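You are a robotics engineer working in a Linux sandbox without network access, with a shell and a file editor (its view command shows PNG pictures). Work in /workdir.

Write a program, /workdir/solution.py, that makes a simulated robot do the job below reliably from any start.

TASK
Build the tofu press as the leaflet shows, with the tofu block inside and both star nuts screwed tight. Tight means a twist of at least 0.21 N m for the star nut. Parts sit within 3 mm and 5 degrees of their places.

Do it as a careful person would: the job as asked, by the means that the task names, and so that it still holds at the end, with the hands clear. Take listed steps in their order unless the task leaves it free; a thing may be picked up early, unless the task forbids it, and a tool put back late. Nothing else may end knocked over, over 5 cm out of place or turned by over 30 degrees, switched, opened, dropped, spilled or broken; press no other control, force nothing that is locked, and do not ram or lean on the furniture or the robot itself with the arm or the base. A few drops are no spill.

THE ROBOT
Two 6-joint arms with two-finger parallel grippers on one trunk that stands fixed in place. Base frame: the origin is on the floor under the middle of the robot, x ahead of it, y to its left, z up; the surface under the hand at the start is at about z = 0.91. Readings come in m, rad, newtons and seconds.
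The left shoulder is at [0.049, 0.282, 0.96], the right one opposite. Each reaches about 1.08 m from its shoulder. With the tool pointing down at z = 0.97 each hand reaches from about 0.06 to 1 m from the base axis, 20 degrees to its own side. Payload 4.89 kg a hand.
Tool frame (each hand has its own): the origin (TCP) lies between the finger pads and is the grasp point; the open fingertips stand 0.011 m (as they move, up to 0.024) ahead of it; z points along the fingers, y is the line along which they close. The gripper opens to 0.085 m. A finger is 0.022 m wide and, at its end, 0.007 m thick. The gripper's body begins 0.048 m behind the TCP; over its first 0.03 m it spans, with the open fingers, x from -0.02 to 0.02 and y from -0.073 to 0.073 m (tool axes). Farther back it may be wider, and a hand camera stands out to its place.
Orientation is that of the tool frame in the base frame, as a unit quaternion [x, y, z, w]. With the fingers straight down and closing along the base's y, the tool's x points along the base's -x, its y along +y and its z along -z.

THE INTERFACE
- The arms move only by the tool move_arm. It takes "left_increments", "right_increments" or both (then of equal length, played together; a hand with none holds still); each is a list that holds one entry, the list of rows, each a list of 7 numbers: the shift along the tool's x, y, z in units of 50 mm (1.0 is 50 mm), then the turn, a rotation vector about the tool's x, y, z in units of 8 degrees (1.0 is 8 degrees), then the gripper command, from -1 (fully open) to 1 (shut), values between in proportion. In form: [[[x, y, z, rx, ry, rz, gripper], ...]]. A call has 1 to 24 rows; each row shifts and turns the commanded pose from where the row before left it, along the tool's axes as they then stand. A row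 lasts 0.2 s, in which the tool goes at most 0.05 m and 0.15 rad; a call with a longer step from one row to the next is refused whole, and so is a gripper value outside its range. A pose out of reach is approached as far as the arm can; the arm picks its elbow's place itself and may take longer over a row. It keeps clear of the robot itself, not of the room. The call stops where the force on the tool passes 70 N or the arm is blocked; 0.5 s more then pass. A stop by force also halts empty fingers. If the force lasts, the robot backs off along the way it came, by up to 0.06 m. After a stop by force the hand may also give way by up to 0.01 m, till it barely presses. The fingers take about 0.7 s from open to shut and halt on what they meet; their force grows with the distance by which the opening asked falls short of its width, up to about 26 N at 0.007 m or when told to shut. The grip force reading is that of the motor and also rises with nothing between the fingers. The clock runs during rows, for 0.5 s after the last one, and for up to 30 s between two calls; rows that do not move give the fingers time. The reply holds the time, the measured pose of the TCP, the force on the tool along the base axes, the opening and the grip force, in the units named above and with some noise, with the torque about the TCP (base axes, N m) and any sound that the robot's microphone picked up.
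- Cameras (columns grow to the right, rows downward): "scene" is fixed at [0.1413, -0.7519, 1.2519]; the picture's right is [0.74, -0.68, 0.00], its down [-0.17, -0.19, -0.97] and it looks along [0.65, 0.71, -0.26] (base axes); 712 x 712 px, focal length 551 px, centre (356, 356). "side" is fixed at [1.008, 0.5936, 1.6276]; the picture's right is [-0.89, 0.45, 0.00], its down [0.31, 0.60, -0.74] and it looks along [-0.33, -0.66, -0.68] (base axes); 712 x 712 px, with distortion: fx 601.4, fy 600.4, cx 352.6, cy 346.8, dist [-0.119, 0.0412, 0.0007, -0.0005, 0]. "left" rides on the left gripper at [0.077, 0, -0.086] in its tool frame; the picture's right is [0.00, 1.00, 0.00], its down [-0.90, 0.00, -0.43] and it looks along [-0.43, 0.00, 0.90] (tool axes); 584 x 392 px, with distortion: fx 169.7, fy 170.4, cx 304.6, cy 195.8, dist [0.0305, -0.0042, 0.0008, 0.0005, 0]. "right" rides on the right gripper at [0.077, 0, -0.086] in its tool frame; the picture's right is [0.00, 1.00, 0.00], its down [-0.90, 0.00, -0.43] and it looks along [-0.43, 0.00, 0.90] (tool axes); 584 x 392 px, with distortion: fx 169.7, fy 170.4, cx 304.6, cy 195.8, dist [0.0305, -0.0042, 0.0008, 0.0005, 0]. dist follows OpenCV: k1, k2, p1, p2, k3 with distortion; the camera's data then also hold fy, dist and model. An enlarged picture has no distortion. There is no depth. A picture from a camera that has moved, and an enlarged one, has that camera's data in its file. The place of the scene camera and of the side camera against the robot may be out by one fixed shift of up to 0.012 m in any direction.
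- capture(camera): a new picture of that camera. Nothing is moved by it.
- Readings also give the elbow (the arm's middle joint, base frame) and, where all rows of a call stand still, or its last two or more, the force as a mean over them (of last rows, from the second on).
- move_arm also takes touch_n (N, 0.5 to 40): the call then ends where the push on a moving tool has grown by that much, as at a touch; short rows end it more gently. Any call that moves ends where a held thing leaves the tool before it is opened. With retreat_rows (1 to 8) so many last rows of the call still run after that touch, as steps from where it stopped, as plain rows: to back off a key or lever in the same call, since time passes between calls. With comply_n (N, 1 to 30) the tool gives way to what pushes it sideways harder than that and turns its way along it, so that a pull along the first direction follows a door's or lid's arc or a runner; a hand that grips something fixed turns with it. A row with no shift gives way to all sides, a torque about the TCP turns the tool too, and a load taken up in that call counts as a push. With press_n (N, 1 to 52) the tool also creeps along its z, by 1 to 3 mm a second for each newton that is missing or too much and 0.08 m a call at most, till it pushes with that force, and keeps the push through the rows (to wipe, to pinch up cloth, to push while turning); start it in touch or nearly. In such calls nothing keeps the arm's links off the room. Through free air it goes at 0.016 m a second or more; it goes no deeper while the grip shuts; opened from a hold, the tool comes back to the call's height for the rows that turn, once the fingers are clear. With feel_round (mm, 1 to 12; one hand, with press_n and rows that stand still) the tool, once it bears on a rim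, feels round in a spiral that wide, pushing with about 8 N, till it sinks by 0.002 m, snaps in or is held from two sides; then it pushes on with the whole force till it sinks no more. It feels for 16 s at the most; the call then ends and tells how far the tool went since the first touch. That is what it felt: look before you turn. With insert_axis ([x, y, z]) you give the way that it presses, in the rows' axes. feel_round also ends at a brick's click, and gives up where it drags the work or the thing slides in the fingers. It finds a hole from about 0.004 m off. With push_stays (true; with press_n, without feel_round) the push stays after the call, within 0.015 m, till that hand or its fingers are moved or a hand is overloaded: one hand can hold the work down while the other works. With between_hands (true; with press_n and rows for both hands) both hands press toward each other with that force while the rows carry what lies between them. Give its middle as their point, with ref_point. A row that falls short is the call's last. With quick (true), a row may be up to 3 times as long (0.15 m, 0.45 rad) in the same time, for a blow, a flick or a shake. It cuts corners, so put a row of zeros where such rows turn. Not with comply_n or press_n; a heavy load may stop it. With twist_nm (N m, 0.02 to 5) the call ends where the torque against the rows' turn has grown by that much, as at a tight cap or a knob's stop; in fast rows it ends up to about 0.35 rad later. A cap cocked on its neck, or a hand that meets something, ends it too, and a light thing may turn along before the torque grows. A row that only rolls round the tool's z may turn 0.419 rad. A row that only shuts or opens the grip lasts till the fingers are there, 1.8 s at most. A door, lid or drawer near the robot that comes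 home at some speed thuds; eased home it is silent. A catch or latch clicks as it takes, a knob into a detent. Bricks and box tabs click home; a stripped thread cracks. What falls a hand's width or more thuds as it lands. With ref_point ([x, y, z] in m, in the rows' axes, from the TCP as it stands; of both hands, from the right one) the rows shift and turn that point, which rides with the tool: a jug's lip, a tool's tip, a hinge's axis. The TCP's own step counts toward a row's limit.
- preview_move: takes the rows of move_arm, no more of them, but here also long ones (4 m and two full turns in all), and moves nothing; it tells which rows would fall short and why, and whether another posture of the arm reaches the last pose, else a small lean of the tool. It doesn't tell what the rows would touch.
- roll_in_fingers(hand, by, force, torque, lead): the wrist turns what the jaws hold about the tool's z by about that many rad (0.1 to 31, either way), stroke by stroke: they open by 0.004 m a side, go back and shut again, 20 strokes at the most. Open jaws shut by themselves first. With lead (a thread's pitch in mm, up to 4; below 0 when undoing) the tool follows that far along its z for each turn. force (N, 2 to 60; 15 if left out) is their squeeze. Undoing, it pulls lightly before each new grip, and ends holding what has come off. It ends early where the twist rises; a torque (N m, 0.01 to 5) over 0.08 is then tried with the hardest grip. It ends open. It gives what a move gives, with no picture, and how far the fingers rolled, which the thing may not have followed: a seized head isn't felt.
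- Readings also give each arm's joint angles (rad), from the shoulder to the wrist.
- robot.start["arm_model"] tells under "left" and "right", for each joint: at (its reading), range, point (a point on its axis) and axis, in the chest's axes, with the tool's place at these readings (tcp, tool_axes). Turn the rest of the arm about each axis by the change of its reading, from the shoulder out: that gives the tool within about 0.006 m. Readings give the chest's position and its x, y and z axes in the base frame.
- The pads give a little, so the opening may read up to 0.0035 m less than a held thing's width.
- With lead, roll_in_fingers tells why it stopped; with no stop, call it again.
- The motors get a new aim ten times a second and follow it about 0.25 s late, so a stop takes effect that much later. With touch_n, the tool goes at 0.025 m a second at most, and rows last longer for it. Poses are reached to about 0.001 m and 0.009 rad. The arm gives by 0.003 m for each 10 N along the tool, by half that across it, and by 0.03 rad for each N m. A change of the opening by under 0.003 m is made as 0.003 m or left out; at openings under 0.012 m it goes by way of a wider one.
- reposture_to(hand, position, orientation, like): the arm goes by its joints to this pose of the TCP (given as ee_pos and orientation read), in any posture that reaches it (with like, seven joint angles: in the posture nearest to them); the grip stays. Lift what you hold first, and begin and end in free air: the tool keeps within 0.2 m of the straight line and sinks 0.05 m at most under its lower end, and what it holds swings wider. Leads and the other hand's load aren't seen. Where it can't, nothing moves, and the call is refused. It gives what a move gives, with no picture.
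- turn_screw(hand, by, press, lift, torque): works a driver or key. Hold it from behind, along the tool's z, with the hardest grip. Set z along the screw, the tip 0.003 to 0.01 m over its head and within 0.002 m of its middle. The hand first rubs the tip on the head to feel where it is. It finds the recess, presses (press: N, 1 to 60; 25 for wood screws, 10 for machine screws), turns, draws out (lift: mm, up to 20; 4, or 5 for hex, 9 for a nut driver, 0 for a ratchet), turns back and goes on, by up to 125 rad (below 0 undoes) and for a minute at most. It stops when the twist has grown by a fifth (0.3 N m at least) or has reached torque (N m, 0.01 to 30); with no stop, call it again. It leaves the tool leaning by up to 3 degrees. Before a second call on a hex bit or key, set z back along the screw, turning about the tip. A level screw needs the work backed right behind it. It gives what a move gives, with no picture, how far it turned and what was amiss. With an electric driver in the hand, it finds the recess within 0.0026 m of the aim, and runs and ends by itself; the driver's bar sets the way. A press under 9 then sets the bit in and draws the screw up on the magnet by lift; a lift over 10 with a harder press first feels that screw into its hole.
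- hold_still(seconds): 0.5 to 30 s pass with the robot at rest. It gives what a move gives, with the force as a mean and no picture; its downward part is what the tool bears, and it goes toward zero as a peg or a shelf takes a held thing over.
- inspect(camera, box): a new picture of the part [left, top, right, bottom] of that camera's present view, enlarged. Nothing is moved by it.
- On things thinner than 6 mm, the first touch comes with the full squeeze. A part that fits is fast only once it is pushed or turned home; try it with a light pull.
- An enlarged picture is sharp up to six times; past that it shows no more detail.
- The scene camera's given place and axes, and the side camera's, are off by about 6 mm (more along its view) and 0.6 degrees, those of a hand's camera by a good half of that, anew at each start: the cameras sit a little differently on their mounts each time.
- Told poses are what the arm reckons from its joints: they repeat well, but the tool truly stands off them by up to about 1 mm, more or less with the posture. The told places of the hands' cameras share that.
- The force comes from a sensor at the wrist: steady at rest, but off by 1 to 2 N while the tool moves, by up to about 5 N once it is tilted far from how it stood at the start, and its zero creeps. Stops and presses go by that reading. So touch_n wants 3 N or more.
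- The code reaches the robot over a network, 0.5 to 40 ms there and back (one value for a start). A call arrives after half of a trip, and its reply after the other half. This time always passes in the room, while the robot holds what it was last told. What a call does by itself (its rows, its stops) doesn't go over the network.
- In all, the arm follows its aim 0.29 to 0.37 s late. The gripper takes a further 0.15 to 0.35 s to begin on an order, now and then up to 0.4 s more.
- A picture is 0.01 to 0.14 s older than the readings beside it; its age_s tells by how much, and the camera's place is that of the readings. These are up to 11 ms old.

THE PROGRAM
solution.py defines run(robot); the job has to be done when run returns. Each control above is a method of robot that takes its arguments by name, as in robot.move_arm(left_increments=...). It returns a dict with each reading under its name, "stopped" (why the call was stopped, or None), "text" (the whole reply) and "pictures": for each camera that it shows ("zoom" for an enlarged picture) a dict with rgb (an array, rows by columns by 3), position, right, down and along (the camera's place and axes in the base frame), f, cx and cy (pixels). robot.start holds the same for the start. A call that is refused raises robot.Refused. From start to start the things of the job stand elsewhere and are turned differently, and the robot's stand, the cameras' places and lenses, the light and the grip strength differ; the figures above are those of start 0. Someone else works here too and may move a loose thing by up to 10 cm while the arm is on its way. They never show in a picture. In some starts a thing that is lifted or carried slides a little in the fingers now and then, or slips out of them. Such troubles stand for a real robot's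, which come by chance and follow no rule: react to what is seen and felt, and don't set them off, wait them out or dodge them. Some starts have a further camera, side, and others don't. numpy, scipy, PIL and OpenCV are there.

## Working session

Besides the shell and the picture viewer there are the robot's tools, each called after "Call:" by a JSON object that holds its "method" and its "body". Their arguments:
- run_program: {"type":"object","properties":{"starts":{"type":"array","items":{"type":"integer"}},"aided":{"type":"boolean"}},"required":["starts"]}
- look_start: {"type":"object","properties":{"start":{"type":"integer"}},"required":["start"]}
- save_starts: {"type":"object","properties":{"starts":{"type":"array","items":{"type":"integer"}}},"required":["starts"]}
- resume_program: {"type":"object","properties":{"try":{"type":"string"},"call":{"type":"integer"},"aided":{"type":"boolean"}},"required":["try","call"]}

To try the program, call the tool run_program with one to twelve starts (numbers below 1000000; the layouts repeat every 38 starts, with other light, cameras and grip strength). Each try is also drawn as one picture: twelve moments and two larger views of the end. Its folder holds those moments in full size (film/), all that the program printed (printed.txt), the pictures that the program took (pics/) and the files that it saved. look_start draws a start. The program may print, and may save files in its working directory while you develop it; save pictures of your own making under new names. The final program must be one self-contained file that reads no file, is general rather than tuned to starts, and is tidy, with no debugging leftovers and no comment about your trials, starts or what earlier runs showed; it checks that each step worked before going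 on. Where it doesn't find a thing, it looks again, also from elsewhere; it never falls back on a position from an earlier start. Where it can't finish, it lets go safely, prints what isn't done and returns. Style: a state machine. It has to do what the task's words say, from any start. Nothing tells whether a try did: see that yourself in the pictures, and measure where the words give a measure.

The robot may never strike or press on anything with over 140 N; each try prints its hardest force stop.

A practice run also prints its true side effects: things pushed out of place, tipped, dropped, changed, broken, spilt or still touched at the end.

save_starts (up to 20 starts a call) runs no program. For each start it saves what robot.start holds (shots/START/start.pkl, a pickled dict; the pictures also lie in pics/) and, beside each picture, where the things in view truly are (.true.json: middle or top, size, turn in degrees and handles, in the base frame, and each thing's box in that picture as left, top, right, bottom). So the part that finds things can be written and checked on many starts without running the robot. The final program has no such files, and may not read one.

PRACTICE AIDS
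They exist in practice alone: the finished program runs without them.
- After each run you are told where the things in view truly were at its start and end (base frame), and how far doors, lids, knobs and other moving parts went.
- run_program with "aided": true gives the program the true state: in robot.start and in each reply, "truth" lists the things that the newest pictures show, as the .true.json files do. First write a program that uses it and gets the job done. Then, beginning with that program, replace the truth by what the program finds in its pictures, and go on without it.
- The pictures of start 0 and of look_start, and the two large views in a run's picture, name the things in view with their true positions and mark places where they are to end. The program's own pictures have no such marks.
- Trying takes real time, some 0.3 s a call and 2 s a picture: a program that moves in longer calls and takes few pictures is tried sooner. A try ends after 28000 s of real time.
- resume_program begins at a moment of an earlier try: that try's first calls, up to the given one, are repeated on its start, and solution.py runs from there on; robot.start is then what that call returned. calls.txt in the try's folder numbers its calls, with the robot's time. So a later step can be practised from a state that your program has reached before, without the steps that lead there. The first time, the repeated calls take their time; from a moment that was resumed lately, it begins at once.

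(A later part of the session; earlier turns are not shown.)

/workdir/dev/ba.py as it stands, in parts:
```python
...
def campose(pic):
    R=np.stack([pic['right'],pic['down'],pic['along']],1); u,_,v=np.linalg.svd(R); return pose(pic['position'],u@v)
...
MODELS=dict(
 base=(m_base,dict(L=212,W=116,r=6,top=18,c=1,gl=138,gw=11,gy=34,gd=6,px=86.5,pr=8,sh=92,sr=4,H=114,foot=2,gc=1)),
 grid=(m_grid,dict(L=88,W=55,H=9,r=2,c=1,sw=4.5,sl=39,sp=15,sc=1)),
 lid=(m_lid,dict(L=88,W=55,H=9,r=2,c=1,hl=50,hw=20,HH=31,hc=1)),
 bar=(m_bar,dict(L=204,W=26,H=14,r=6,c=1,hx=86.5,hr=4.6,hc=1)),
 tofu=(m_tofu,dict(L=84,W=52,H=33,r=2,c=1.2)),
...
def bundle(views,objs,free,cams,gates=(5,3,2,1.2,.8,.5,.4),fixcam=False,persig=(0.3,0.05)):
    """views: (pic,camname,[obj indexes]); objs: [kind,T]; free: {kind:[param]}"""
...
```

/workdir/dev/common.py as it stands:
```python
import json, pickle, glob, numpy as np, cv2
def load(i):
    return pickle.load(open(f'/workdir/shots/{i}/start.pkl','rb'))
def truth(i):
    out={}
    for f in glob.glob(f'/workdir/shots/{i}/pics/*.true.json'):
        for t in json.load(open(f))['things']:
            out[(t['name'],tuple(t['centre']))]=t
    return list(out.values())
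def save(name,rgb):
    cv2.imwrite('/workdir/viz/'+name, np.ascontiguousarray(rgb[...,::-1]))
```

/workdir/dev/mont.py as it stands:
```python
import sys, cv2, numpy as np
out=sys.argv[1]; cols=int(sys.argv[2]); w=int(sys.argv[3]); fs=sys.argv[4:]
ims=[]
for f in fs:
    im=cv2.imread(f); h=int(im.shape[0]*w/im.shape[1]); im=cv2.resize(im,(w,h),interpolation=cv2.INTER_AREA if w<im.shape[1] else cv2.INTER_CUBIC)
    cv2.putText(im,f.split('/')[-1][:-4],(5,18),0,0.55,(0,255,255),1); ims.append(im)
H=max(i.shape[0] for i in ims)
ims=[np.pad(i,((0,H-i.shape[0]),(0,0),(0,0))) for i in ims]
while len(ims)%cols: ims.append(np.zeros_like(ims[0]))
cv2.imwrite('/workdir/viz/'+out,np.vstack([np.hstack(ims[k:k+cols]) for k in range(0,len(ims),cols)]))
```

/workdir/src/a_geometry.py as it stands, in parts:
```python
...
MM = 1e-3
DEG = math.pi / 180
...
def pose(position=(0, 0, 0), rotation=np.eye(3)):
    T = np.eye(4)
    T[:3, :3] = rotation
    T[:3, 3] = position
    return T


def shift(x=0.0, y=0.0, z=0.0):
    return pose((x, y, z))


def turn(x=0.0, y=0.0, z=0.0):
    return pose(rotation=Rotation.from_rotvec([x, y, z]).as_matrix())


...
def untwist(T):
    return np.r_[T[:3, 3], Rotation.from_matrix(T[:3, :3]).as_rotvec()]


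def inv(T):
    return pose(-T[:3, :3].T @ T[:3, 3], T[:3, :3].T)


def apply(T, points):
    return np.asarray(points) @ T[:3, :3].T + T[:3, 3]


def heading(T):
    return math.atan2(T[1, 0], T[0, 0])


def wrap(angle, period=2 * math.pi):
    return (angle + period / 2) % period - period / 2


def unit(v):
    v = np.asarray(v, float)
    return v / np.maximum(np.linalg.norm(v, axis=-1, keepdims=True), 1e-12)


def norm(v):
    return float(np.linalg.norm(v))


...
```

View /workdir/viz/a.png

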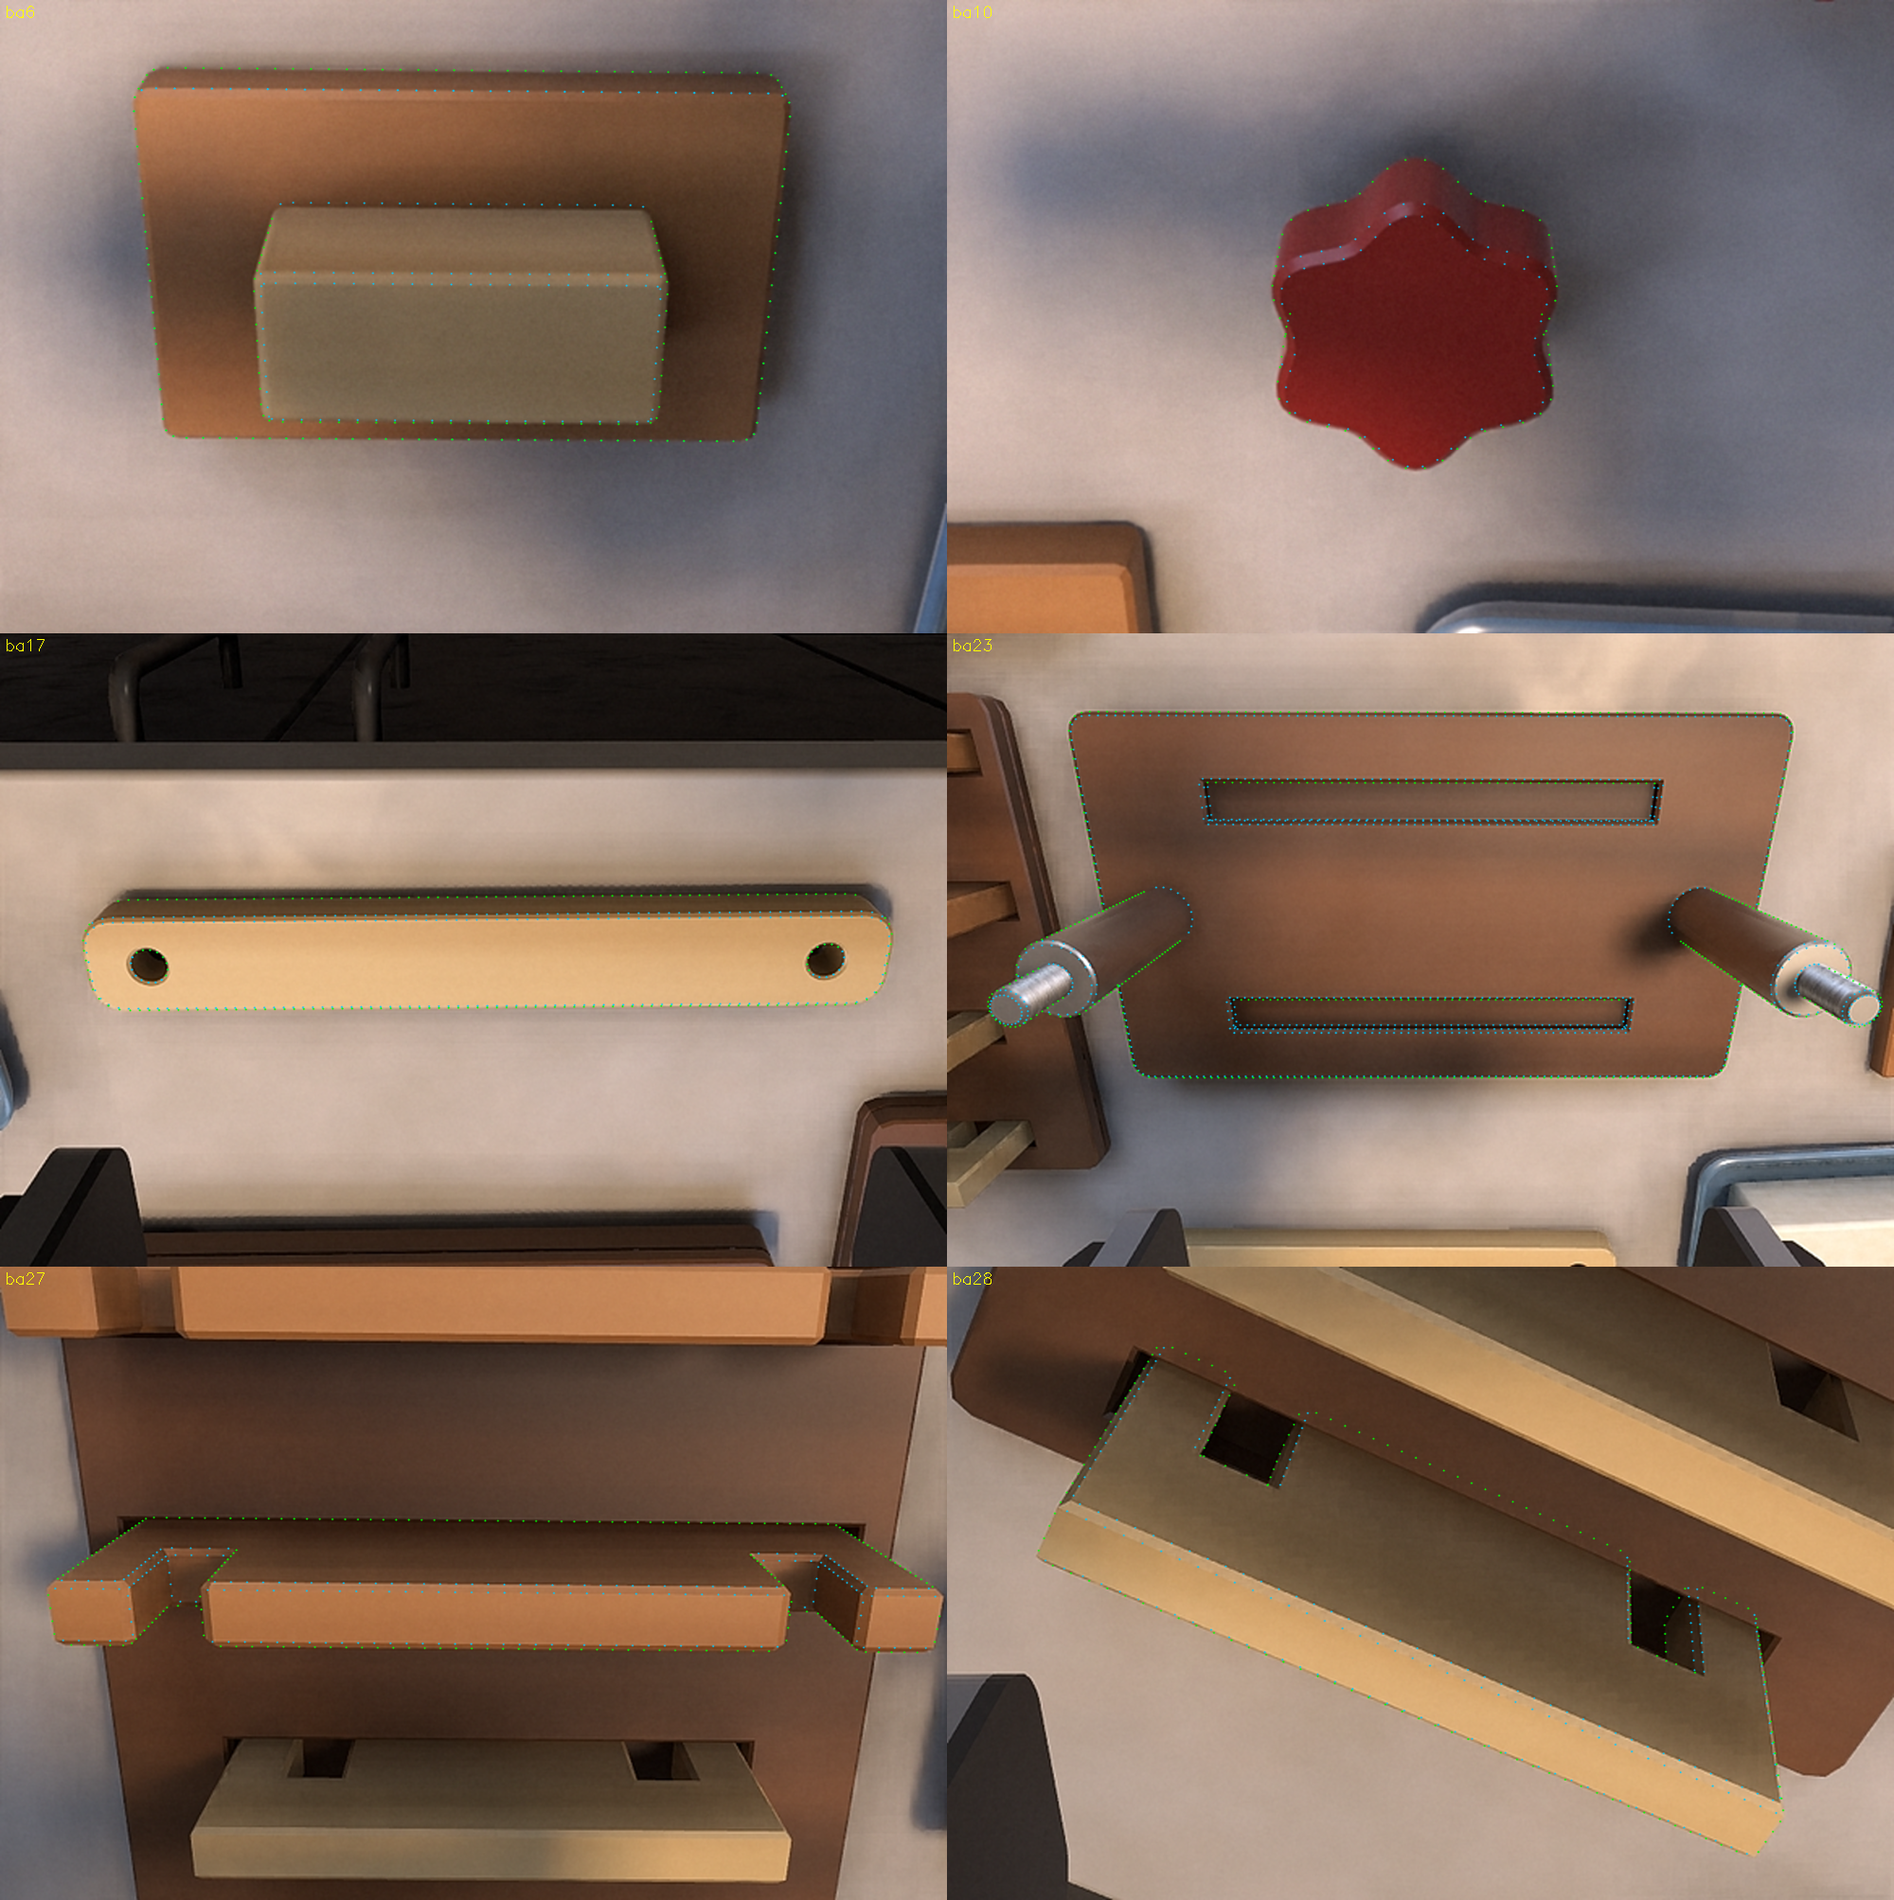

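Call:
{"method": "run_program", "body": {"starts": [33], "aided": true}}

```text
start 33: the program crashed; ended at 11 s after 15 calls; force stops 0; side effects: none; picture: runs/007_start33/film.png
truly, at the start (base frame, m): press base middle [0.608, -0.014, 0.967], turned 46.0 degrees; long mould board middle [0.755, 0.133, 0.943], turned -133.0 degrees; short mould board middle [0.691, 0.194, 0.94], turned -133.0 degrees; long mould board middle [0.787, 0.103, 0.943], turned -133.0 degrees; short mould board middle [0.723, 0.164, 0.94], turned -133.0 degrees; drain grid middle [0.391, -0.247, 0.914], turned -151.0 degrees; tofu block middle [0.395, -0.04, 0.931], turned -131.0 degrees; pressing lid middle [0.462, -0.141, 0.926], turned -37.0 degrees; press bar middle [0.515, 0.108, 0.917], turned -135.0 degrees; star nut middle [0.357, -0.146, 0.921], turned 142.0 degrees; star nut middle [0.291, -0.166, 0.921], turned 150.0 degrees; trivet middle [0.566, -0.325, 0.919], turned -135.0 degrees; measuring jug middle [0.728, -0.162, 0.982], turned -105.0 degrees; tofu dish middle [0.395, -0.04, 0.915], turned -131.0 degrees; press leaflet middle [0.803, -0.423, 1.043], turned -135.0 degrees
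truly, at the end (base frame, m): press base middle [0.608, -0.014, 0.967], turned 46.0 degrees; long mould board middle [0.755, 0.133, 0.943], turned -133.0 degrees; short mould board middle [0.691, 0.194, 0.94], turned -133.0 degrees; long mould board middle [0.787, 0.103, 0.943], turned -133.0 degrees; short mould board middle [0.723, 0.164, 0.94], turned -133.0 degrees; drain grid middle [0.391, -0.247, 0.914], turned -151.0 degrees; tofu block middle [0.395, -0.04, 0.931], turned -131.0 degrees; pressing lid middle [0.462, -0.141, 0.926], turned -37.0 degrees; press bar middle [0.515, 0.108, 0.917], turned -135.0 degrees; star nut middle [0.357, -0.146, 0.921], turned 142.0 degrees; star nut middle [0.291, -0.166, 0.921], turned 150.0 degrees; tofu dish middle [0.395, -0.04, 0.915], turned -131.0 degrees; trivet middle [0.566, -0.325, 0.919], turned -135.0 degrees
right go [ 0.3  -0.45  1.25] err mm [ 0.3  1.  -0.3] deg [ 0.11 -0.23  0.11] None t 2.1 F [0.4, -1.0, 0.0] gap 0.0851 0.1 []
left go [0.4 0.3 1.2] err mm [0.1 0.4 0.2] deg [-0.16  0.    0.16] None t 5.1 F [-0.1, -0.1, 0.0] gap 0.0851 0.1 []
left go [0.4 0.3 1.2] err mm [-0.1 -1.   0.3] deg [ 0.34 -0.11  6.65] None t 8.2 F [-0.1, 0.0, 0.1] gap 0.0851 0.0 []
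left go [0.4  0.25 1.15] err mm [-0.2 47.5 49.5] deg [19.8  57.71 46.11] None t 9.0 F [0.6, 0.4, 0.1] gap 0.0851 0.1 []
left go [0.4854 0.1044 1.0283] err mm [-83.15 187.06 167.7 ] deg [23.33 68.46 42.89] None t 9.8 F [-0.1, 0.4, -0.4] gap 0.0851 0.0 []
left go [0.5947 0.287  0.9902] err mm [-190.91    3.11  202.68] deg [21.48 62.95 44.  ] None t 10.8 F [0.5, 0.5, -0.1] gap 0.0851 0.2 []
Traceback (most recent call last):
  File "solution.py", line 27, in run
    b.shot('left',b.aim('left',T['long mould board'][0]['centre'],0.08),'long mould board')
    ~~~~~~^^^^^^^^^^^^^^^^^^^^^^^^^^^^^^^^^^^^^^^^^^^^^^^^^^^^^^^^^^^^^^^^^^^^^^^^^^^^^^^^^
  File "/workdir/dev/lib0.py", line 35, in shot
    r=s.r.capture(camera=h) if box is None else s.r.inspect(camera=h,box=[int(b) for b in box])
                                                ~~~~~~~~~~~^^^^^^^^^^^^^^^^^^^^^^^^^^^^^^^^^^^^
Refused: -57 is not a number from 0 to 392
```

```bash
cd /workdir/dev && cat > m3.py <<'EOF'
from common import *
from ba import *
np.set_printoptions(suppress=True,linewidth=200)
N=pose([0.077,0,-0.086],np.array([[0,1,0],[-0.902,0,-0.431],[-0.431,0,0.902]]).T); u,_,v=np.linalg.svd(N[:3,:3]); N[:3,:3]=u@v
for i in range(0,38,3):
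    s=load(i)
    for h in('left','right'):
        m=s['arm_model'][h]; T=pose(s[h+'_ee_pos'],Rotation.from_quat(s[h+'_orientation']).as_matrix())
        p=s['pictures'][h]; M=inv(T)@campose(p)
        print(i,h,np.round(M[:3,3]*1e3,1),np.round(untwist(inv(N)@M)[3:]/DEG,2),p['f'],p['fy'],p['cx'],p['cy'],p['dist'],p['rgb'].shape)
L=pickle.load(open('/workdir/runs/006_start33/log.pkl','rb'))
for l in L[::2]:
    M=inv(pose(*l['pose']))@campose(l['pic']); print(l['hand'],np.round(M[:3,3]*1e3,1),np.round(untwist(inv(N)@M)[3:]/DEG,2))
EOF
python3 m3.py
```

```text
0 left [ 76.2  -0.1 -85.4] [-0.03  0.05 -0.02] 169.7 170.4 304.6 195.8 [ 0.0305 -0.0042  0.0008  0.0005  0.    ] (392, 584, 3)
0 right [ 76.4   0.2 -86.4] [-0.    0.06 -0.02] 169.7 170.4 304.6 195.8 [ 0.0305 -0.0042  0.0008  0.0005  0.    ] (392, 584, 3)
3 left [ 77.5  -0.1 -85.8] [0.1  0.07 0.02] 169.7 170.4 304.6 195.8 [ 0.0305 -0.0042  0.0008  0.0005  0.    ] (392, 584, 3)
3 right [ 77.   -0.4 -86. ] [0.06 0.02 0.03] 169.7 170.4 304.6 195.8 [ 0.0305 -0.0042  0.0008  0.0005  0.    ] (392, 584, 3)
6 left [ 77.5   0.  -85.5] [-0.02 -0.07 -0.05] 169.7 170.4 304.6 195.8 [ 0.0305 -0.0042  0.0008  0.0005  0.    ] (392, 584, 3)
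6 right [ 77.2  -0.5 -86.1] [-0.   -0.07 -0.09] 169.7 170.4 304.6 195.8 [ 0.0305 -0.0042  0.0008  0.0005  0.    ] (392, 584, 3)
9 left [ 76.6  -0.2 -85.6] [ 0.06 -0.11  0.05] 169.7 170.4 304.6 195.8 [ 0.0305 -0.0042  0.0008  0.0005  0.    ] (392, 584, 3)
9 right [ 76.2   0.2 -85.9] [ 0.04 -0.09  0.03] 169.7 170.4 304.6 195.8 [ 0.0305 -0.0042  0.0008  0.0005  0.    ] (392, 584, 3)
12 left [ 76.9   0.5 -85.6] [-0.08  0.01 -0.02] 169.7 170.4 304.6 195.8 [ 0.0305 -0.0042  0.0008  0.0005  0.    ] (392, 584, 3)
12 right [ 77.7   0.4 -86.3] [-0.09 -0.03 -0.01] 169.7 170.4 304.6 195.8 [ 0.0305 -0.0042  0.0008  0.0005  0.    ] (392, 584, 3)
15 left [ 76.9  -0.5 -85.9] [ 0.08  0.   -0.11] 169.7 170.4 304.6 195.8 [ 0.0305 -0.0042  0.0008  0.0005  0.    ] (392, 584, 3)
15 right [ 76.4  -0.6 -86. ] [ 0.1   0.04 -0.13] 169.7 170.4 304.6 195.8 [ 0.0305 -0.0042  0.0008  0.0005  0.    ] (392, 584, 3)
18 left [ 76.3  -0.1 -85.9] [ 0.08 -0.06 -0.05] 169.7 170.4 304.6 195.8 [ 0.0305 -0.0042  0.0008  0.0005  0.    ] (392, 584, 3)
18 right [ 76.1   0.4 -86.3] [-0.   -0.03 -0.05] 169.7 170.4 304.6 195.8 [ 0.0305 -0.0042  0.0008  0.0005  0.    ] (392, 584, 3)
21 left [ 76.9  -0.9 -85.7] [-0.04 -0.01 -0.1 ] 169.7 170.4 304.6 195.8 [ 0.0305 -0.0042  0.0008  0.0005  0.    ] (392, 584, 3)
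21 right [ 76.1  -0.2 -86.4] [ 0.06 -0.05 -0.03] 169.7 170.4 304.6 195.8 [ 0.0305 -0.0042  0.0008  0.0005  0.    ] (392, 584, 3)
24 left [ 76.6  -0.6 -85.7] [ 0.04 -0.06 -0.03] 169.7 170.4 304.6 195.8 [ 0.0305 -0.0042  0.0008  0.0005  0.    ] (392, 584, 3)
24 right [ 76.2   0.  -86.4] [ 0.05 -0.1  -0.01] 169.7 170.4 304.6 195.8 [ 0.0305 -0.0042  0.0008  0.0005  0.    ] (392, 584, 3)
27 left [ 76.7  -0.5 -85.8] [ 0.05  0.03 -0.02] 169.7 170.4 304.6 195.8 [ 0.0305 -0.0042  0.0008  0.0005  0.    ] (392, 584, 3)
27 right [ 76.3  -0.2 -86.2] [ 0.03  0.03 -0.02] 169.7 170.4 304.6 195.8 [ 0.0305 -0.0042  0.0008  0.0005  0.    ] (392, 584, 3)
30 left [ 76.4   1.1 -85.5] [ 0.07 -0.08 -0.07] 169.7 170.4 304.6 195.8 [ 0.0305 -0.0042  0.0008  0.0005  0.    ] (392, 584, 3)
30 right [ 77.2   0.6 -86.3] [-0.01  0.01 -0.07] 169.7 170.4 304.6 195.8 [ 0.0305 -0.0042  0.0008  0.0005  0.    ] (392, 584, 3)
33 left [ 76.5  -0.3 -85.6] [ 0.09  0.05 -0.01] 169.7 170.4 304.6 195.8 [ 0.0305 -0.0042  0.0008  0.0005  0.    ] (392, 584, 3)
33 right [ 76.1  -0.1 -86.1] [ 0.11  0.01 -0.04] 169.7 170.4 304.6 195.8 [ 0.0305 -0.0042  0.0008  0.0005  0.    ] (392, 584, 3)
36 left [ 76.5   0.7 -86.1] [ 0.16 -0.18  0.07] 169.7 170.4 304.6 195.8 [ 0.0305 -0.0042  0.0008  0.0005  0.    ] (392, 584, 3)
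36 right [ 77.1   0.6 -86.3] [ 0.13 -0.09  0.03] 169.7 170.4 304.6 195.8 [ 0.0305 -0.0042  0.0008  0.0005  0.    ] (392, 584, 3)
right [ 75.9   0.6 -86.6] [0.12 0.05 0.01]
right [ 75.8  -0.3 -86.1] [0.11 0.07 0.04]
right [ 76.1   0.5 -86.2] [ 0.18 -0.05  0.06]
right [ 76.4  -0.5 -86.3] [0.04 0.03 0.01]
right [ 77.6   0.5 -86.3] [ 0.11 -0.08 -0.03]
right [ 76.7  -0.8 -86.2] [ 0.08 -0.03 -0.08]
right [ 77.2   0.4 -86. ] [-0.02 -0.06 -0.07]
right [ 76.7  -0.7 -86.3] [ 0.04  0.08 -0.01]
left [ 76.3  -0.2 -85.6] [ 0.05  0.02 -0.  ]
left [ 77.   -0.8 -85.8] [ 0.09  0.12 -0.05]
left [ 76.5  -0.4 -85.5] [ 0.02 -0.01 -0.08]
left [ 77.2  -0.5 -85.7] [ 0.04 -0.02  0.04]
left [ 76.1  -0.2 -85.8] [0.11 0.03 0.02]
left [ 77.3  -0.4 -85.7] [ 0.01  0.04 -0.06]
left [ 77.2   0.4 -85.6] [ 0.02  0.01 -0.05]
left [ 77.4  -0.2 -86. ] [ 0.01 -0.02 -0.04]
```

```bash
cd /workdir/dev && cat > m4.py <<'EOF'
from common import *
import ba
from ba import *
np.set_printoptions(suppress=True,linewidth=200)
N=pose([0.0767,0,-0.086],np.array([[0,1,0],[-0.902,0,-0.431],[-0.431,0,0.902]]).T); u,_,v=np.linalg.svd(N[:3,:3]); N[:3,:3]=u@v
L=pickle.load(open('/workdir/runs/006_start33/log.pkl','rb'))
for l in L:
    T=pose(*l['pose']); C=campose(l['pic']); print(l['hand'],np.round(T[:3,3],3),round(heading(T)/DEG),np.round((C-T@N)[:3,3]*1e3,1),np.round(untwist(C@inv(T@N))[3:]/DEG,2))
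tg={'press base':[0],'drain grid':[1],'pressing lid':[2],'press bar':[3],'tofu block':[4],'star nut':[5],'long mould board':[6,7,9],'short mould board':[8,9]}
for mode in 'ABC':
    objs,cams,M=pickle.load(open('ba1.pkl','rb'))
    for k in M: MODELS[k][1].update(M[k])
    views=[]
    for l in L:
        pic=dict(l['pic']); T=pose(*l['pose'])@N
        if mode in 'BC': pic['position']=T[:3,3]
        if mode=='C': pic['right'],pic['down'],pic['along']=T[:3,:3].T
        views.append((pic,l['hand'],tg[l['tag']]))
    print(mode); bundle(views,objs,{},cams,gates=(2,2,1.2,1.2,.8,.8,.5,.5),persig=(0.5,0.1))
EOF
python3 m4.py
```

```text
right [ 0.428 -0.315  1.   ] 119 [ 0.9 -0.4  0.6] [0.13 0.01 0.01]
right [ 0.382 -0.229  1.   ] 119 [ 0.5 -0.3  0.3] [0.08 0.04 0.03]
right [ 0.374 -0.257  1.   ] -151 [0.9 0.2 0.1] [ 0.01  0.14 -0.01]
right [ 0.391 -0.247  1.   ] -61 [ 0.9 -0.3  0.1] [-0.05  0.   -0.01]
right [ 0.523 -0.187  1.02 ] 143 [0.8 0.  0.2] [ 0.09  0.15 -0.08]
right [ 0.446 -0.129  1.02 ] 143 [ 0.4 -0.3  0.3] [0.04 0.13 0.05]
right [ 0.45  -0.158  1.02 ] -127 [ 0.6 -0.   0.3] [-0.02  0.05  0.  ]
right [ 0.462 -0.14   1.02 ] -37 [ 0.9 -0.2  0.4] [-0.02  0.   -0.01]
right [ 0.449 -0.155  1.014] 13 [ 1.  -0.3  0.3] [ 0.11 -0.09 -0.  ]
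right [ 0.448 -0.154  1.014] 14 [ 0.9 -0.2  0.2] [ 0.06 -0.06  0.02]
right [ 0.344 -0.161  0.999] -128 [ 0.6 -0.5  0.2] [-0.1  -0.    0.06]
right [ 0.357 -0.146  0.999] -38 [ 0.8 -0.1  0.2] [-0.05  0.01  0.01]
right [ 0.389 -0.128  1.   ] 19 [ 0.6 -0.2  0. ] [0.07 0.05 0.04]
right [ 0.388 -0.126  1.   ] 19 [ 1.1 -0.1  0.2] [0.08 0.05 0.05]
right [ 0.381 -0.055  1.   ] -131 [ 0.5 -0.5  0.3] [0.02 0.08 0.04]
right [ 0.395 -0.04   1.   ] -41 [ 0.5 -0.4  0.2] [-0.04 -0.01 -0.04]
left [0.57  0.053 1.07 ] 135 [ 0.2 -0.4 -0.4] [0.05 0.02 0.01]
left [0.494 0.13  1.068] 135 [-0.1 -0.5 -0.1] [0.15 0.03 0.06]
left [0.494 0.086 1.07 ] -135 [ 0.3 -0.8 -0.2] [-0.01  0.12  0.1 ]
left [0.494 0.129 1.07 ] -45 [ 0.1 -0.7 -0.1] [-0.   -0.04 -0.  ]
left [ 0.663 -0.068  1.075] 136 [-0.1 -0.4 -0.5] [-0.01  0.05  0.07]
left [0.586 0.007 1.074] 136 [ 0.2 -0.4 -0.3] [ 0.09  0.04 -0.  ]
left [ 0.587 -0.035  1.076] -134 [-0.  -0.7 -0.3] [-0.03  0.03 -0.05]
left [0.587 0.006 1.074] -44 [ 0.5 -0.6 -0.1] [-0.02  0.04  0.06]
left [0.811 0.081 1.06 ] 137 [ 0.3 -0.6 -0.2] [ 0.1   0.05 -0.  ]
left [0.733 0.153 1.059] 137 [ 0.3 -0.6  0.1] [0.19 0.09 0.02]
left [0.735 0.111 1.059] -133 [-0.1 -0.7 -0.4] [-0.    0.01  0.07]
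left [0.733 0.154 1.06 ] -43 [ 0.2 -0.6 -0.3] [-0.02 -0.04 -0.  ]
left [0.735 0.153 1.061] -16 [ 0.4 -0.5 -0.4] [ 0.01 -0.02  0.05]
left [0.735 0.153 1.061] -16 [ 0.3 -0.6 -0.5] [ 0.01 -0.02  0.08]
left [0.671 0.173 1.059] -133 [-0.3 -0.7  0. ] [-0.03 -0.02  0.03]
left [0.669 0.214 1.061] -43 [ 0.3 -0.9 -0.3] [ 0.   -0.    0.02]
A
rms 0.08189329447721205
left [-2.67  0.52  4.27] [-0.092 -0.014  0.097]
right [ 1.53  3.38 -0.17] [-0.023 -0.017  0.189]
base [ 0.6082 -0.0145  0.91  ] 45.86
grid [ 0.3922 -0.2478  0.91  ] -151.3
lid [ 0.4637 -0.1411  0.91  ] -37.32
bar [0.5153 0.1076 0.91  ] -134.56
tofu [ 0.3961 -0.0401  0.915 ] -130.82
nut [ 0.3577 -0.1462  0.91  ] 141.9
long [0.7546 0.1328 0.915 ] -133.48
long [0.7865 0.1026 0.915 ] -133.48
short [0.6909 0.1933 0.915 ] -133.47
short [0.7228 0.1631 0.915 ] -133.45
per view [0.085 0.118 0.131 0.026 0.018 0.018]
B
rms 0.08514991804511879
left [-2.62  0.4   4.4 ] [-0.071 -0.032  0.104]
right [ 1.58  3.45 -0.42] [-0.016 -0.041  0.251]
base [ 0.6081 -0.0139  0.91  ] 45.84
grid [ 0.3914 -0.2476  0.91  ] -151.37
lid [ 0.463 -0.141  0.91 ] -37.39
bar [0.5152 0.1081 0.91  ] -134.58
tofu [ 0.3955 -0.0398  0.915 ] -130.89
nut [ 0.3569 -0.1459  0.91  ] 141.83
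long [0.7546 0.1333 0.915 ] -133.49
long [0.7864 0.1031 0.915 ] -133.49
short [0.6908 0.1939 0.915 ] -133.46
short [0.7227 0.1636 0.915 ] -133.47
per view [0.095 0.225 0.175 0.036 0.022 0.017]
C
rms 0.08561360793691739
left [-2.66  0.43  4.39] [-0.008  0.007  0.063]
right [ 1.63  3.47 -0.44] [ 0.057 -0.058  0.259]
base [ 0.6081 -0.0139  0.91  ] 45.88
grid [ 0.3915 -0.2477  0.91  ] -151.38
lid [ 0.4631 -0.1411  0.91  ] -37.39
bar [0.5152 0.1079 0.91  ] -134.56
tofu [ 0.3957 -0.0399  0.915 ] -130.91
nut [ 0.3569 -0.1459  0.91  ] 141.77
long [0.7546 0.1333 0.915 ] -133.47
long [0.7864 0.1031 0.915 ] -133.46
short [0.6908 0.1938 0.915 ] -133.45
short [0.7227 0.1635 0.915 ] -133.45
per view [0.098 0.227 0.179 0.035 0.028 0.03 ]
```

```bash
cd /workdir/src && cat > d_arm.py <<'EOF'
from a_geometry import *  # build:drop


# ---------------------------------------------------------------------------
# The arms
# ---------------------------------------------------------------------------

OPENING = 85 * MM
ROW_TIME = 0.2
ROW_SHIFT = 50 * MM
ROW_TURN = 8 * DEG
MAX_ROWS = 24
FAST, CARRY, SLOW = 0.22, 0.14, 0.05


class Trouble(Exception):
    """A step did not come out as it should."""


def downward(azimuth, tilt=0.0):
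    """A tool pointing down with its x along the azimuth, the fingers leaning that way by the tilt."""
    return turn(z=azimuth) @ turn(x=math.pi) @ turn(y=tilt)


def fingertip(gap):
    """How far the fingertips stand ahead of the TCP at this opening."""
    return math.sqrt(0.0575 ** 2 - (gap / 2 - 0.0057) ** 2) - 0.033


def angle_about(axis, a, b):
    return math.atan2(np.cross(a, b) @ axis, a @ b - (a @ axis) * (b @ axis))


class Kinematics:
    """Closed-form joint angles of one arm, in the posture that it starts in."""

    def __init__(self, model, chest):
        used = [0, 1, 3, 4, 5, 6]
        self.start = np.array(model["at"])[used]
        self.range = np.array(model["range"])[used]
        self.point = np.array(model["point"])[used] + chest
        self.axis = unit(np.array(model["axis"])[used])
        self.tool = np.array(model["tool_axes"]).T
        self.hand = (model["tcp"] + chest - self.point[4]) @ self.tool[:, 2]
        self.offset = (self.point[4] - self.point[0]) @ self.axis[1]
        self.link = (self.point[5] - self.point[4]) @ self.axis[4]
        self.upper, self.fore = (v - self.axis[1] * (v @ self.axis[1])
                                 for v in np.diff(self.point[1:4], axis=0))
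        self.branch = np.sign(np.cross(self.tool[:, 2], self.axis[1]) @ self.axis[4])

    def _wrist(self, T):
        wrist = T[:3, 3] - self.hand * T[:3, 2] - self.point[0]
        swing = math.atan2(wrist[1], wrist[0]) - math.asin(np.clip(self.offset / norm(wrist[:2]), -1, 1))
        normal = np.array([-math.sin(swing), math.cos(swing), 0.0])
        fifth = self.branch * unit(np.cross(T[:3, 2], normal))
        wrist = wrist - self.link * fifth
        return wrist - normal * (wrist @ normal), normal, fifth

    def slack(self, T):
        """How much farther the arm could stretch at this pose; below zero it is out of reach."""
        return norm(self.upper) + norm(self.fore) - norm(self._wrist(T)[0])

    def joints(self, T):
        wrist, normal, fifth = self._wrist(T)
        a, b = norm(self.upper), norm(self.fore)
        d = min(norm(wrist), a + b)
        rise = math.acos(np.clip((a * a + d * d - b * b) / (2 * a * d), -1, 1))
        upper = a * Rotation.from_rotvec(-rise * normal).apply(unit(wrist))
        pairs = [(self.axis[1], normal), (self.upper, upper), (self.fore, wrist - upper),
                 (self.axis[4], fifth), (self.tool[:, 2], T[:3, 2]), (self.tool[:, 0], T[:3, 0])]
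        R, change = np.eye(3), []
        for axis, (was, wanted) in zip(self.axis, pairs):
            change.append(angle_about(R @ axis, R @ was, wanted))
            R = R @ turn(*axis * change[-1])[:3, :3]
        middle = self.range.mean(1)
        return middle + wrap(self.start + change - middle)

    def allows(self, T, slack=8 * MM):
        q = self.joints(T)
        room = np.minimum(q - self.range[:, 0], self.range[:, 1] - q)
        return self.slack(T) > slack and room.min() > 0.1 and abs(math.sin(q[4])) > 0.3

    def roll(self, T):
        """The last joint's angle, counted about the tool's z."""
        return self.joints(T)[5] * np.sign(self.axis[5] @ self.tool[:, 2])


class Arm:
    """Moves one arm along straight lines and keeps its latest readings."""

    def __init__(self, robot, side):
        self.robot, self.side = robot, side
        self.reading = robot.start
        self.kinematics = Kinematics(robot.start["arm_model"][side], np.array(robot.start["chest position"]))
        self.shoulder = self.kinematics.point[0]
        self.aim = self.tool
        self.opening = OPENING

    def read(self, name):
        return np.array(self.reading[f"{self.side}_{name}"])

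    @property
    def tool(self):
        return pose(self.read("ee_pos"), Rotation.from_quat(self.read("orientation")).as_matrix())

    @property
    def gap(self):
        return float(self.read("finger_gap"))

    @property
    def squeeze(self):
        return float(self.read("gripper_force"))

    def path(self, goal, speed, spin):
        """Poses one row apart on the way to the goal; the wrist rolls the way that its joint allows."""
        start, kinematics = self.aim, self.kinematics
        line = goal[:3, 3] - start[:3, 3]
        axis = np.cross(start[:3, 2], goal[:3, 2])
        lean = unit(axis) * math.atan2(norm(axis), start[:3, 2] @ goal[:3, 2])

        def leaning(s):
            return pose(start[:3, 3] + s * line, turn(*s * lean)[:3, :3] @ start[:3, :3])

        rolls = np.unwrap([kinematics.roll(leaning(s)) for s in np.linspace(0, 1, 5)])
        roll = heading(inv(leaning(1.0)) @ goal)
        roll += 2 * math.pi * round((kinematics.roll(goal) - rolls[-1] - roll) / (2 * math.pi))
        full = max(norm(line) / speed, math.hypot(norm(lean), roll) / spin) / ROW_TIME
        count = max(1, math.ceil(full))
        pace = np.r_[0.4, np.ones(count), 0.4] if count > 1 else np.ones(1)
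        poses = [leaning(s) @ turn(z=s * roll) for s in np.cumsum(pace) / pace.sum()]
        least = min(kinematics.slack(start), kinematics.slack(goal), 10 * MM)
        for T in poses[:-1]:
            T[:2, 3] += unit((self.shoulder - T[:3, 3])[:2]) * max(0.0, least - kinematics.slack(T)) * 1.1
        return poses

    def play(self, poses, **options):
        """Send the poses as rows. Tells why the arm stopped early, if it did."""
        grip = 1 - 2 * self.opening / OPENING
        for k in range(0, len(poses), MAX_ROWS):
            rows = []
            for T in poses[k:k + MAX_ROWS]:
                step = untwist(inv(self.aim) @ T)
                rows.append([*(step[:3] / ROW_SHIFT).tolist(), *(step[3:] / ROW_TURN).tolist(), grip])
                self.aim = T
            self.reading = self.robot.move_arm(**{f"{self.side}_increments": [rows]}, **options)
            if self.reading["stopped"] or "press_n" in options or self.astray():
                self.aim = self.tool
            if self.reading["stopped"]:
                return self.reading["stopped"]
        return None

    def astray(self):
        error = untwist(inv(self.aim) @ self.tool)
        return norm(error[:3]) > 6 * MM or norm(error[3:]) > 3 * DEG

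    def move(self, goal, speed=FAST, spin=0.68, **options):
        return self.play(self.path(goal, speed, spin), **options)

    def grip(self, opening):
        self.opening = float(np.clip(opening, 0.0, OPENING))
        self.play([self.aim])

    def call(self, control, **arguments):
        """Run one of the robot's own routines with this hand."""
        self.reading = getattr(self.robot, control)(hand=self.side, **arguments)
        self.aim = self.tool
        return self.reading

    def weigh(self):
        """The mean force on the tool at rest."""
        self.reading = self.robot.hold_still(seconds=0.5)
        return self.read("mean force")
EOF
cd /workdir && cat > dev/lib1.py <<'EOF'
import sys,pickle; sys.path[:0]=['/workdir/src','/workdir/dev']
from d_arm import *
np.set_printoptions(suppress=True,linewidth=200,precision=4)
NM=pose([0.0767,0,-0.086],np.array([[0,1,0],[-0.902,0,-0.431],[-0.431,0,0.902]]).T)
LOG=[]
def go(a,T,*k,**kw):
    s=a.move(T,*k,**kw); e=untwist(a.tool@inv(T))
    print(a.side,'go',np.round(T[:3,3],4),'err',np.round((a.tool-T)[:3,3]*1e3,1),np.round(e[3:]/DEG,2),s,'t',a.reading['time_s'],'F',a.read('contact_force'),'gap',a.gap,a.squeeze,'dq',np.round(np.abs(a.kinematics.joints(a.tool)-a.read('joint angles')[[0,1,3,4,5,6]]).max(),3),'slack',round(a.kinematics.slack(T),3))
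    return s
def shot(a,P,half,tag,box=None):
    if box is None:
        d=apply(inv(a.tool@NM),P); u=304.6+169.7*d[0]/d[2]; v=195.8+170*d[1]/d[2]; w=max(49,169.7*half/d[2])
        box=[max(0,u-w),max(0,v-w*0.67),min(584,u+w),min(392,v+w*0.67)]
    r=a.robot.inspect(camera=a.side,box=[int(b) for b in box])
    LOG.append(dict(tag=tag,hand=a.side,pic=r['pictures']['zoom'],pose=a.tool,gap=a.gap,truth=r.get('truth'))); return r
def fixed(robot,cam,P,w):
    pic=robot.start['pictures'][cam]
    d=(np.array(P)-pic['position'])@np.stack([pic['right'],pic['down'],pic['along']],1); u=pic['cx']+pic['f']*d[0]/d[2]; v=pic['cy']+pic['f']*d[1]/d[2]
    try:
        r=robot.inspect(camera=cam,box=[int(x) for x in [max(0,u-w),max(0,v-w),min(712,u+w),min(712,v+w)]])
        LOG.append(dict(tag='fixed',hand=cam,pic=r['pictures']['zoom'],truth=r.get('truth'))); return r
    except robot.Refused as e: print(e)
def dump(): pickle.dump(LOG,open('log.pkl','wb'))
EOF
cat > solution.py <<'EOF'
import sys; sys.path.insert(0,'/workdir/dev')
from lib1 import *
def run(robot):
    L,R=Arm(robot,'left'),Arm(robot,'right')
    T={}
    for t in robot.start['truth'] : T.setdefault(t['name'],[]).append(np.array(t['centre']))
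    go(R,shift(.36,-.62,1.25)@downward(math.pi))
    def look(a,P,az,el,dist,half,tag):
        O=downward(az*DEG,(90-el+25.5-8)*DEG); az*=DEG; el*=DEG
        d=np.array([np.cos(az)*np.cos(el),np.sin(az)*np.cos(el),-np.sin(el)])
        G=shift(*(P-d*dist-O[:3,:3]@NM[:3,3]))@O
        print('allows',a.kinematics.allows(G),a.kinematics.joints(G))
        go(a,G); shot(a,P,half,tag)
    base=T['press base'][0]; u=np.array([np.cos(np.radians(46)),np.sin(np.radians(46)),0])
    go(L,shift(.45,.2,1.2)@downward(-60*DEG))
    look(L,base,-60,40,0.27,0.13,'press base')
    for s in(-1,1):
        shot(L,base+s*0.086*u+[0,0,0.03],0.03,'press base')
        shot(L,base+s*0.086*u+[0,0,-0.04],0.03,'press base')
    go(L,shift(.5,.25,1.15)@downward(-60*DEG,50*DEG))
    look(L,T['short mould board'][0],-62,45,0.22,0.08,'short mould board')
    shot(L,T['long mould board'][0],0.08,'long mould board')
    go(L,shift(.45,.2,1.15)@downward(-60*DEG,50*DEG))
    look(L,T['pressing lid'][0],-80,35,0.25,0.06,'pressing lid')
    shot(L,T['star nut'][0],0.03,'star nut')
    shot(L,T['tofu block'][0],0.06,'tofu block')
    go(L,shift(.45,.1,1.15)@downward(-60*DEG,0))
    for s in(-1,1):
        P=T['press bar'][0]+s*0.086*u
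        go(L,shift(*P[:2],1.0)@downward(135*DEG)); shot(L,P,0.03,'press bar')
    go(L,shift(.47,.0,1.1)@downward(135*DEG))
    for g in(.085,.0425,.01):
        L.grip(g); shot(L,0,0,'fingers',[190,130,420,290]); fixed(robot,'scene',L.tool[:3,3]+[0,0,.06],80)
    robot.capture(camera='left')
    go(L,shift(.47,.0,1.1)@downward(225*DEG)); fixed(robot,'scene',L.tool[:3,3]+[0,0,.06],80);  fixed(robot,'side',L.tool[:3,3]+[0,0,.06],80)
    dump()
EOF
```

```text
(no output)
```

Call:
{"method": "run_program", "body": {"starts": [33], "aided": true}}

```text
start 33: the program ran to its end; ended at 39 s after 36 calls; force stops 0; side effects: none; picture: runs/008_start33/film.png
truly, at the start (base frame, m): press base middle [0.608, -0.014, 0.967], turned 46.0 degrees; long mould board middle [0.755, 0.133, 0.943], turned -133.0 degrees; short mould board middle [0.691, 0.194, 0.94], turned -133.0 degrees; long mould board middle [0.787, 0.103, 0.943], turned -133.0 degrees; short mould board middle [0.723, 0.164, 0.94], turned -133.0 degrees; drain grid middle [0.391, -0.247, 0.914], turned -151.0 degrees; tofu block middle [0.395, -0.04, 0.931], turned -131.0 degrees; pressing lid middle [0.462, -0.141, 0.926], turned -37.0 degrees; press bar middle [0.515, 0.108, 0.917], turned -135.0 degrees; star nut middle [0.357, -0.146, 0.921], turned 142.0 degrees; star nut middle [0.291, -0.166, 0.921], turned 150.0 degrees; trivet middle [0.566, -0.325, 0.919], turned -135.0 degrees; measuring jug middle [0.728, -0.162, 0.982], turned -105.0 degrees; tofu dish middle [0.395, -0.04, 0.915], turned -131.0 degrees; press leaflet middle [0.803, -0.423, 1.043], turned -135.0 degrees
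truly, at the end (base frame, m): press base middle [0.608, -0.014, 0.967], turned 46.0 degrees; long mould board middle [0.755, 0.133, 0.943], turned -133.0 degrees; short mould board middle [0.691, 0.194, 0.94], turned -133.0 degrees; long mould board middle [0.787, 0.103, 0.943], turned -133.0 degrees; short mould board middle [0.723, 0.164, 0.94], turned -133.0 degrees; drain grid middle [0.391, -0.247, 0.914], turned -151.0 degrees; tofu block middle [0.395, -0.04, 0.931], turned -131.0 degrees; pressing lid middle [0.462, -0.141, 0.926], turned -37.0 degrees; press bar middle [0.515, 0.108, 0.917], turned -135.0 degrees; star nut middle [0.357, -0.146, 0.921], turned 142.0 degrees; star nut middle [0.291, -0.166, 0.921], turned 150.0 degrees; tofu dish middle [0.395, -0.04, 0.915], turned -131.0 degrees; measuring jug middle [0.728, -0.162, 0.982], turned -105.0 degrees; kitchen scale tare button middle [0.777, 0.008, 0.929], slid to -0.0 (shut 0.0, open 0.002); board rack middle [0.739, 0.149, 0.916], turned -133.0 degrees; trivet middle [0.566, -0.325, 0.919], turned -135.0 degrees
truly, parts that move: kitchen scale tare button slides from 0 (shut) to 2 (open) mm: -0 at the start, -0 to -0 on the way, -0 at the end
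right go [ 0.36 -0.62  1.25] err [-0.3  0.8  0.7] [-0.  0.  0.] None t 3.1 F [0.1 0.6 0.3] gap 0.0851 0.1 dq 0.002 slack 0.236
left go [0.45 0.2  1.2 ] err [ 0.4  0.  -0.5] [-0.14  0.21 -0.1 ] None t 7.3 F [ 0.   0.5 -0.1] gap 0.0851 0.1 dq 0.002 slack 0.234
allows True [-0.0833  0.1338  2.4074  3.341   0.5814  2.4595]
left go [0.5296 0.1217 1.0368] err [-0.5 -0.2 -1. ] [ 0.08 -0.04  0.01] None t 10.2 F [ 2.1 -1.8  0.8] gap 0.0851 0.0 dq 0.004 slack 0.522
left go [0.5  0.25 1.15] err [-0.6 -0.5 -0.8] [-0.12 -0.16  0.17] None t 12.1 F [ 2.1 -0.8  0.1] gap 0.0851 0.0 dq 0.001 slack 0.421
allows True [-0.4177  0.2289  2.1663  2.5305  0.4848  1.7235]
left go [0.6372 0.2953 0.9878] err [-0.3 -0.5 -1. ] [ 0.16 -0.08 -0.28] None t 14.1 F [ 2.2 -1.4  0.4] gap 0.0851 0.0 dq 0.006 slack 0.433
left go [0.45 0.2  1.15] err [-0.5  0.2 -1.2] [-0.02  0.02  0.12] None t 16.6 F [ 2.3 -0.6 -0.3] gap 0.0851 0.1 dq 0.002 slack 0.455
allows True [0.16   0.4327 2.4109 3.6493 0.4491 2.4284]
left go [0.4367 0.0026 0.9704] err [-0.3  0.2 -1.5] [ 0.13 -0.18 -0.1 ] None t 19.2 F [ 2.  -2.  -0.5] gap 0.0851 0.1 dq 0.002 slack 0.524
left go [0.45 0.1  1.15] err [-0.4  0.  -0.5] [-0.16 -0.04 -0.1 ] None t 22.3 F [ 0.3  0.2 -0.5] gap 0.0851 0.0 dq 0.002 slack 0.237
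left go [0.4553 0.0461 1.    ] err [-0.5 -0.3 -1.8] [-0.04 -0.11 -0.18] None t 27.7 F [ 0.3 -0.4 -0.4] gap 0.0851 0.2 dq 0.001 slack 0.305
left go [0.5747 0.1699 1.    ] err [ 0.1 -0.5 -1.2] [-0.3  -0.12 -0.18] None t 29.6 F [ 0.4 -0.4  0. ] gap 0.0851 0.1 dq 0.001 slack 0.281
left go [0.47 0.   1.1 ] err [-0.7 -0.4 -1.7] [-0.09 -0.21 -0.18] None t 31.8 F [ 0.5  0.1 -0.5] gap 0.0851 0.0 dq 0.001 slack 0.21
left go [0.47 0.   1.1 ] err [-0.7 -0.4 -1.6] [-0.   -0.   -0.33] None t 39.1 F [ 0.2  0.2 -0.1] gap 0.0104 0.1 dq 0.001 slack 0.21
```

```bash
cd /workdir && python3 dev/mont.py a.png 5 400 $(ls runs/008_start33/pics/*zoom.png | head -12) $(ls runs/008_start33/pics/*zoom.png | tail -8)
```

```text
(no output)
```

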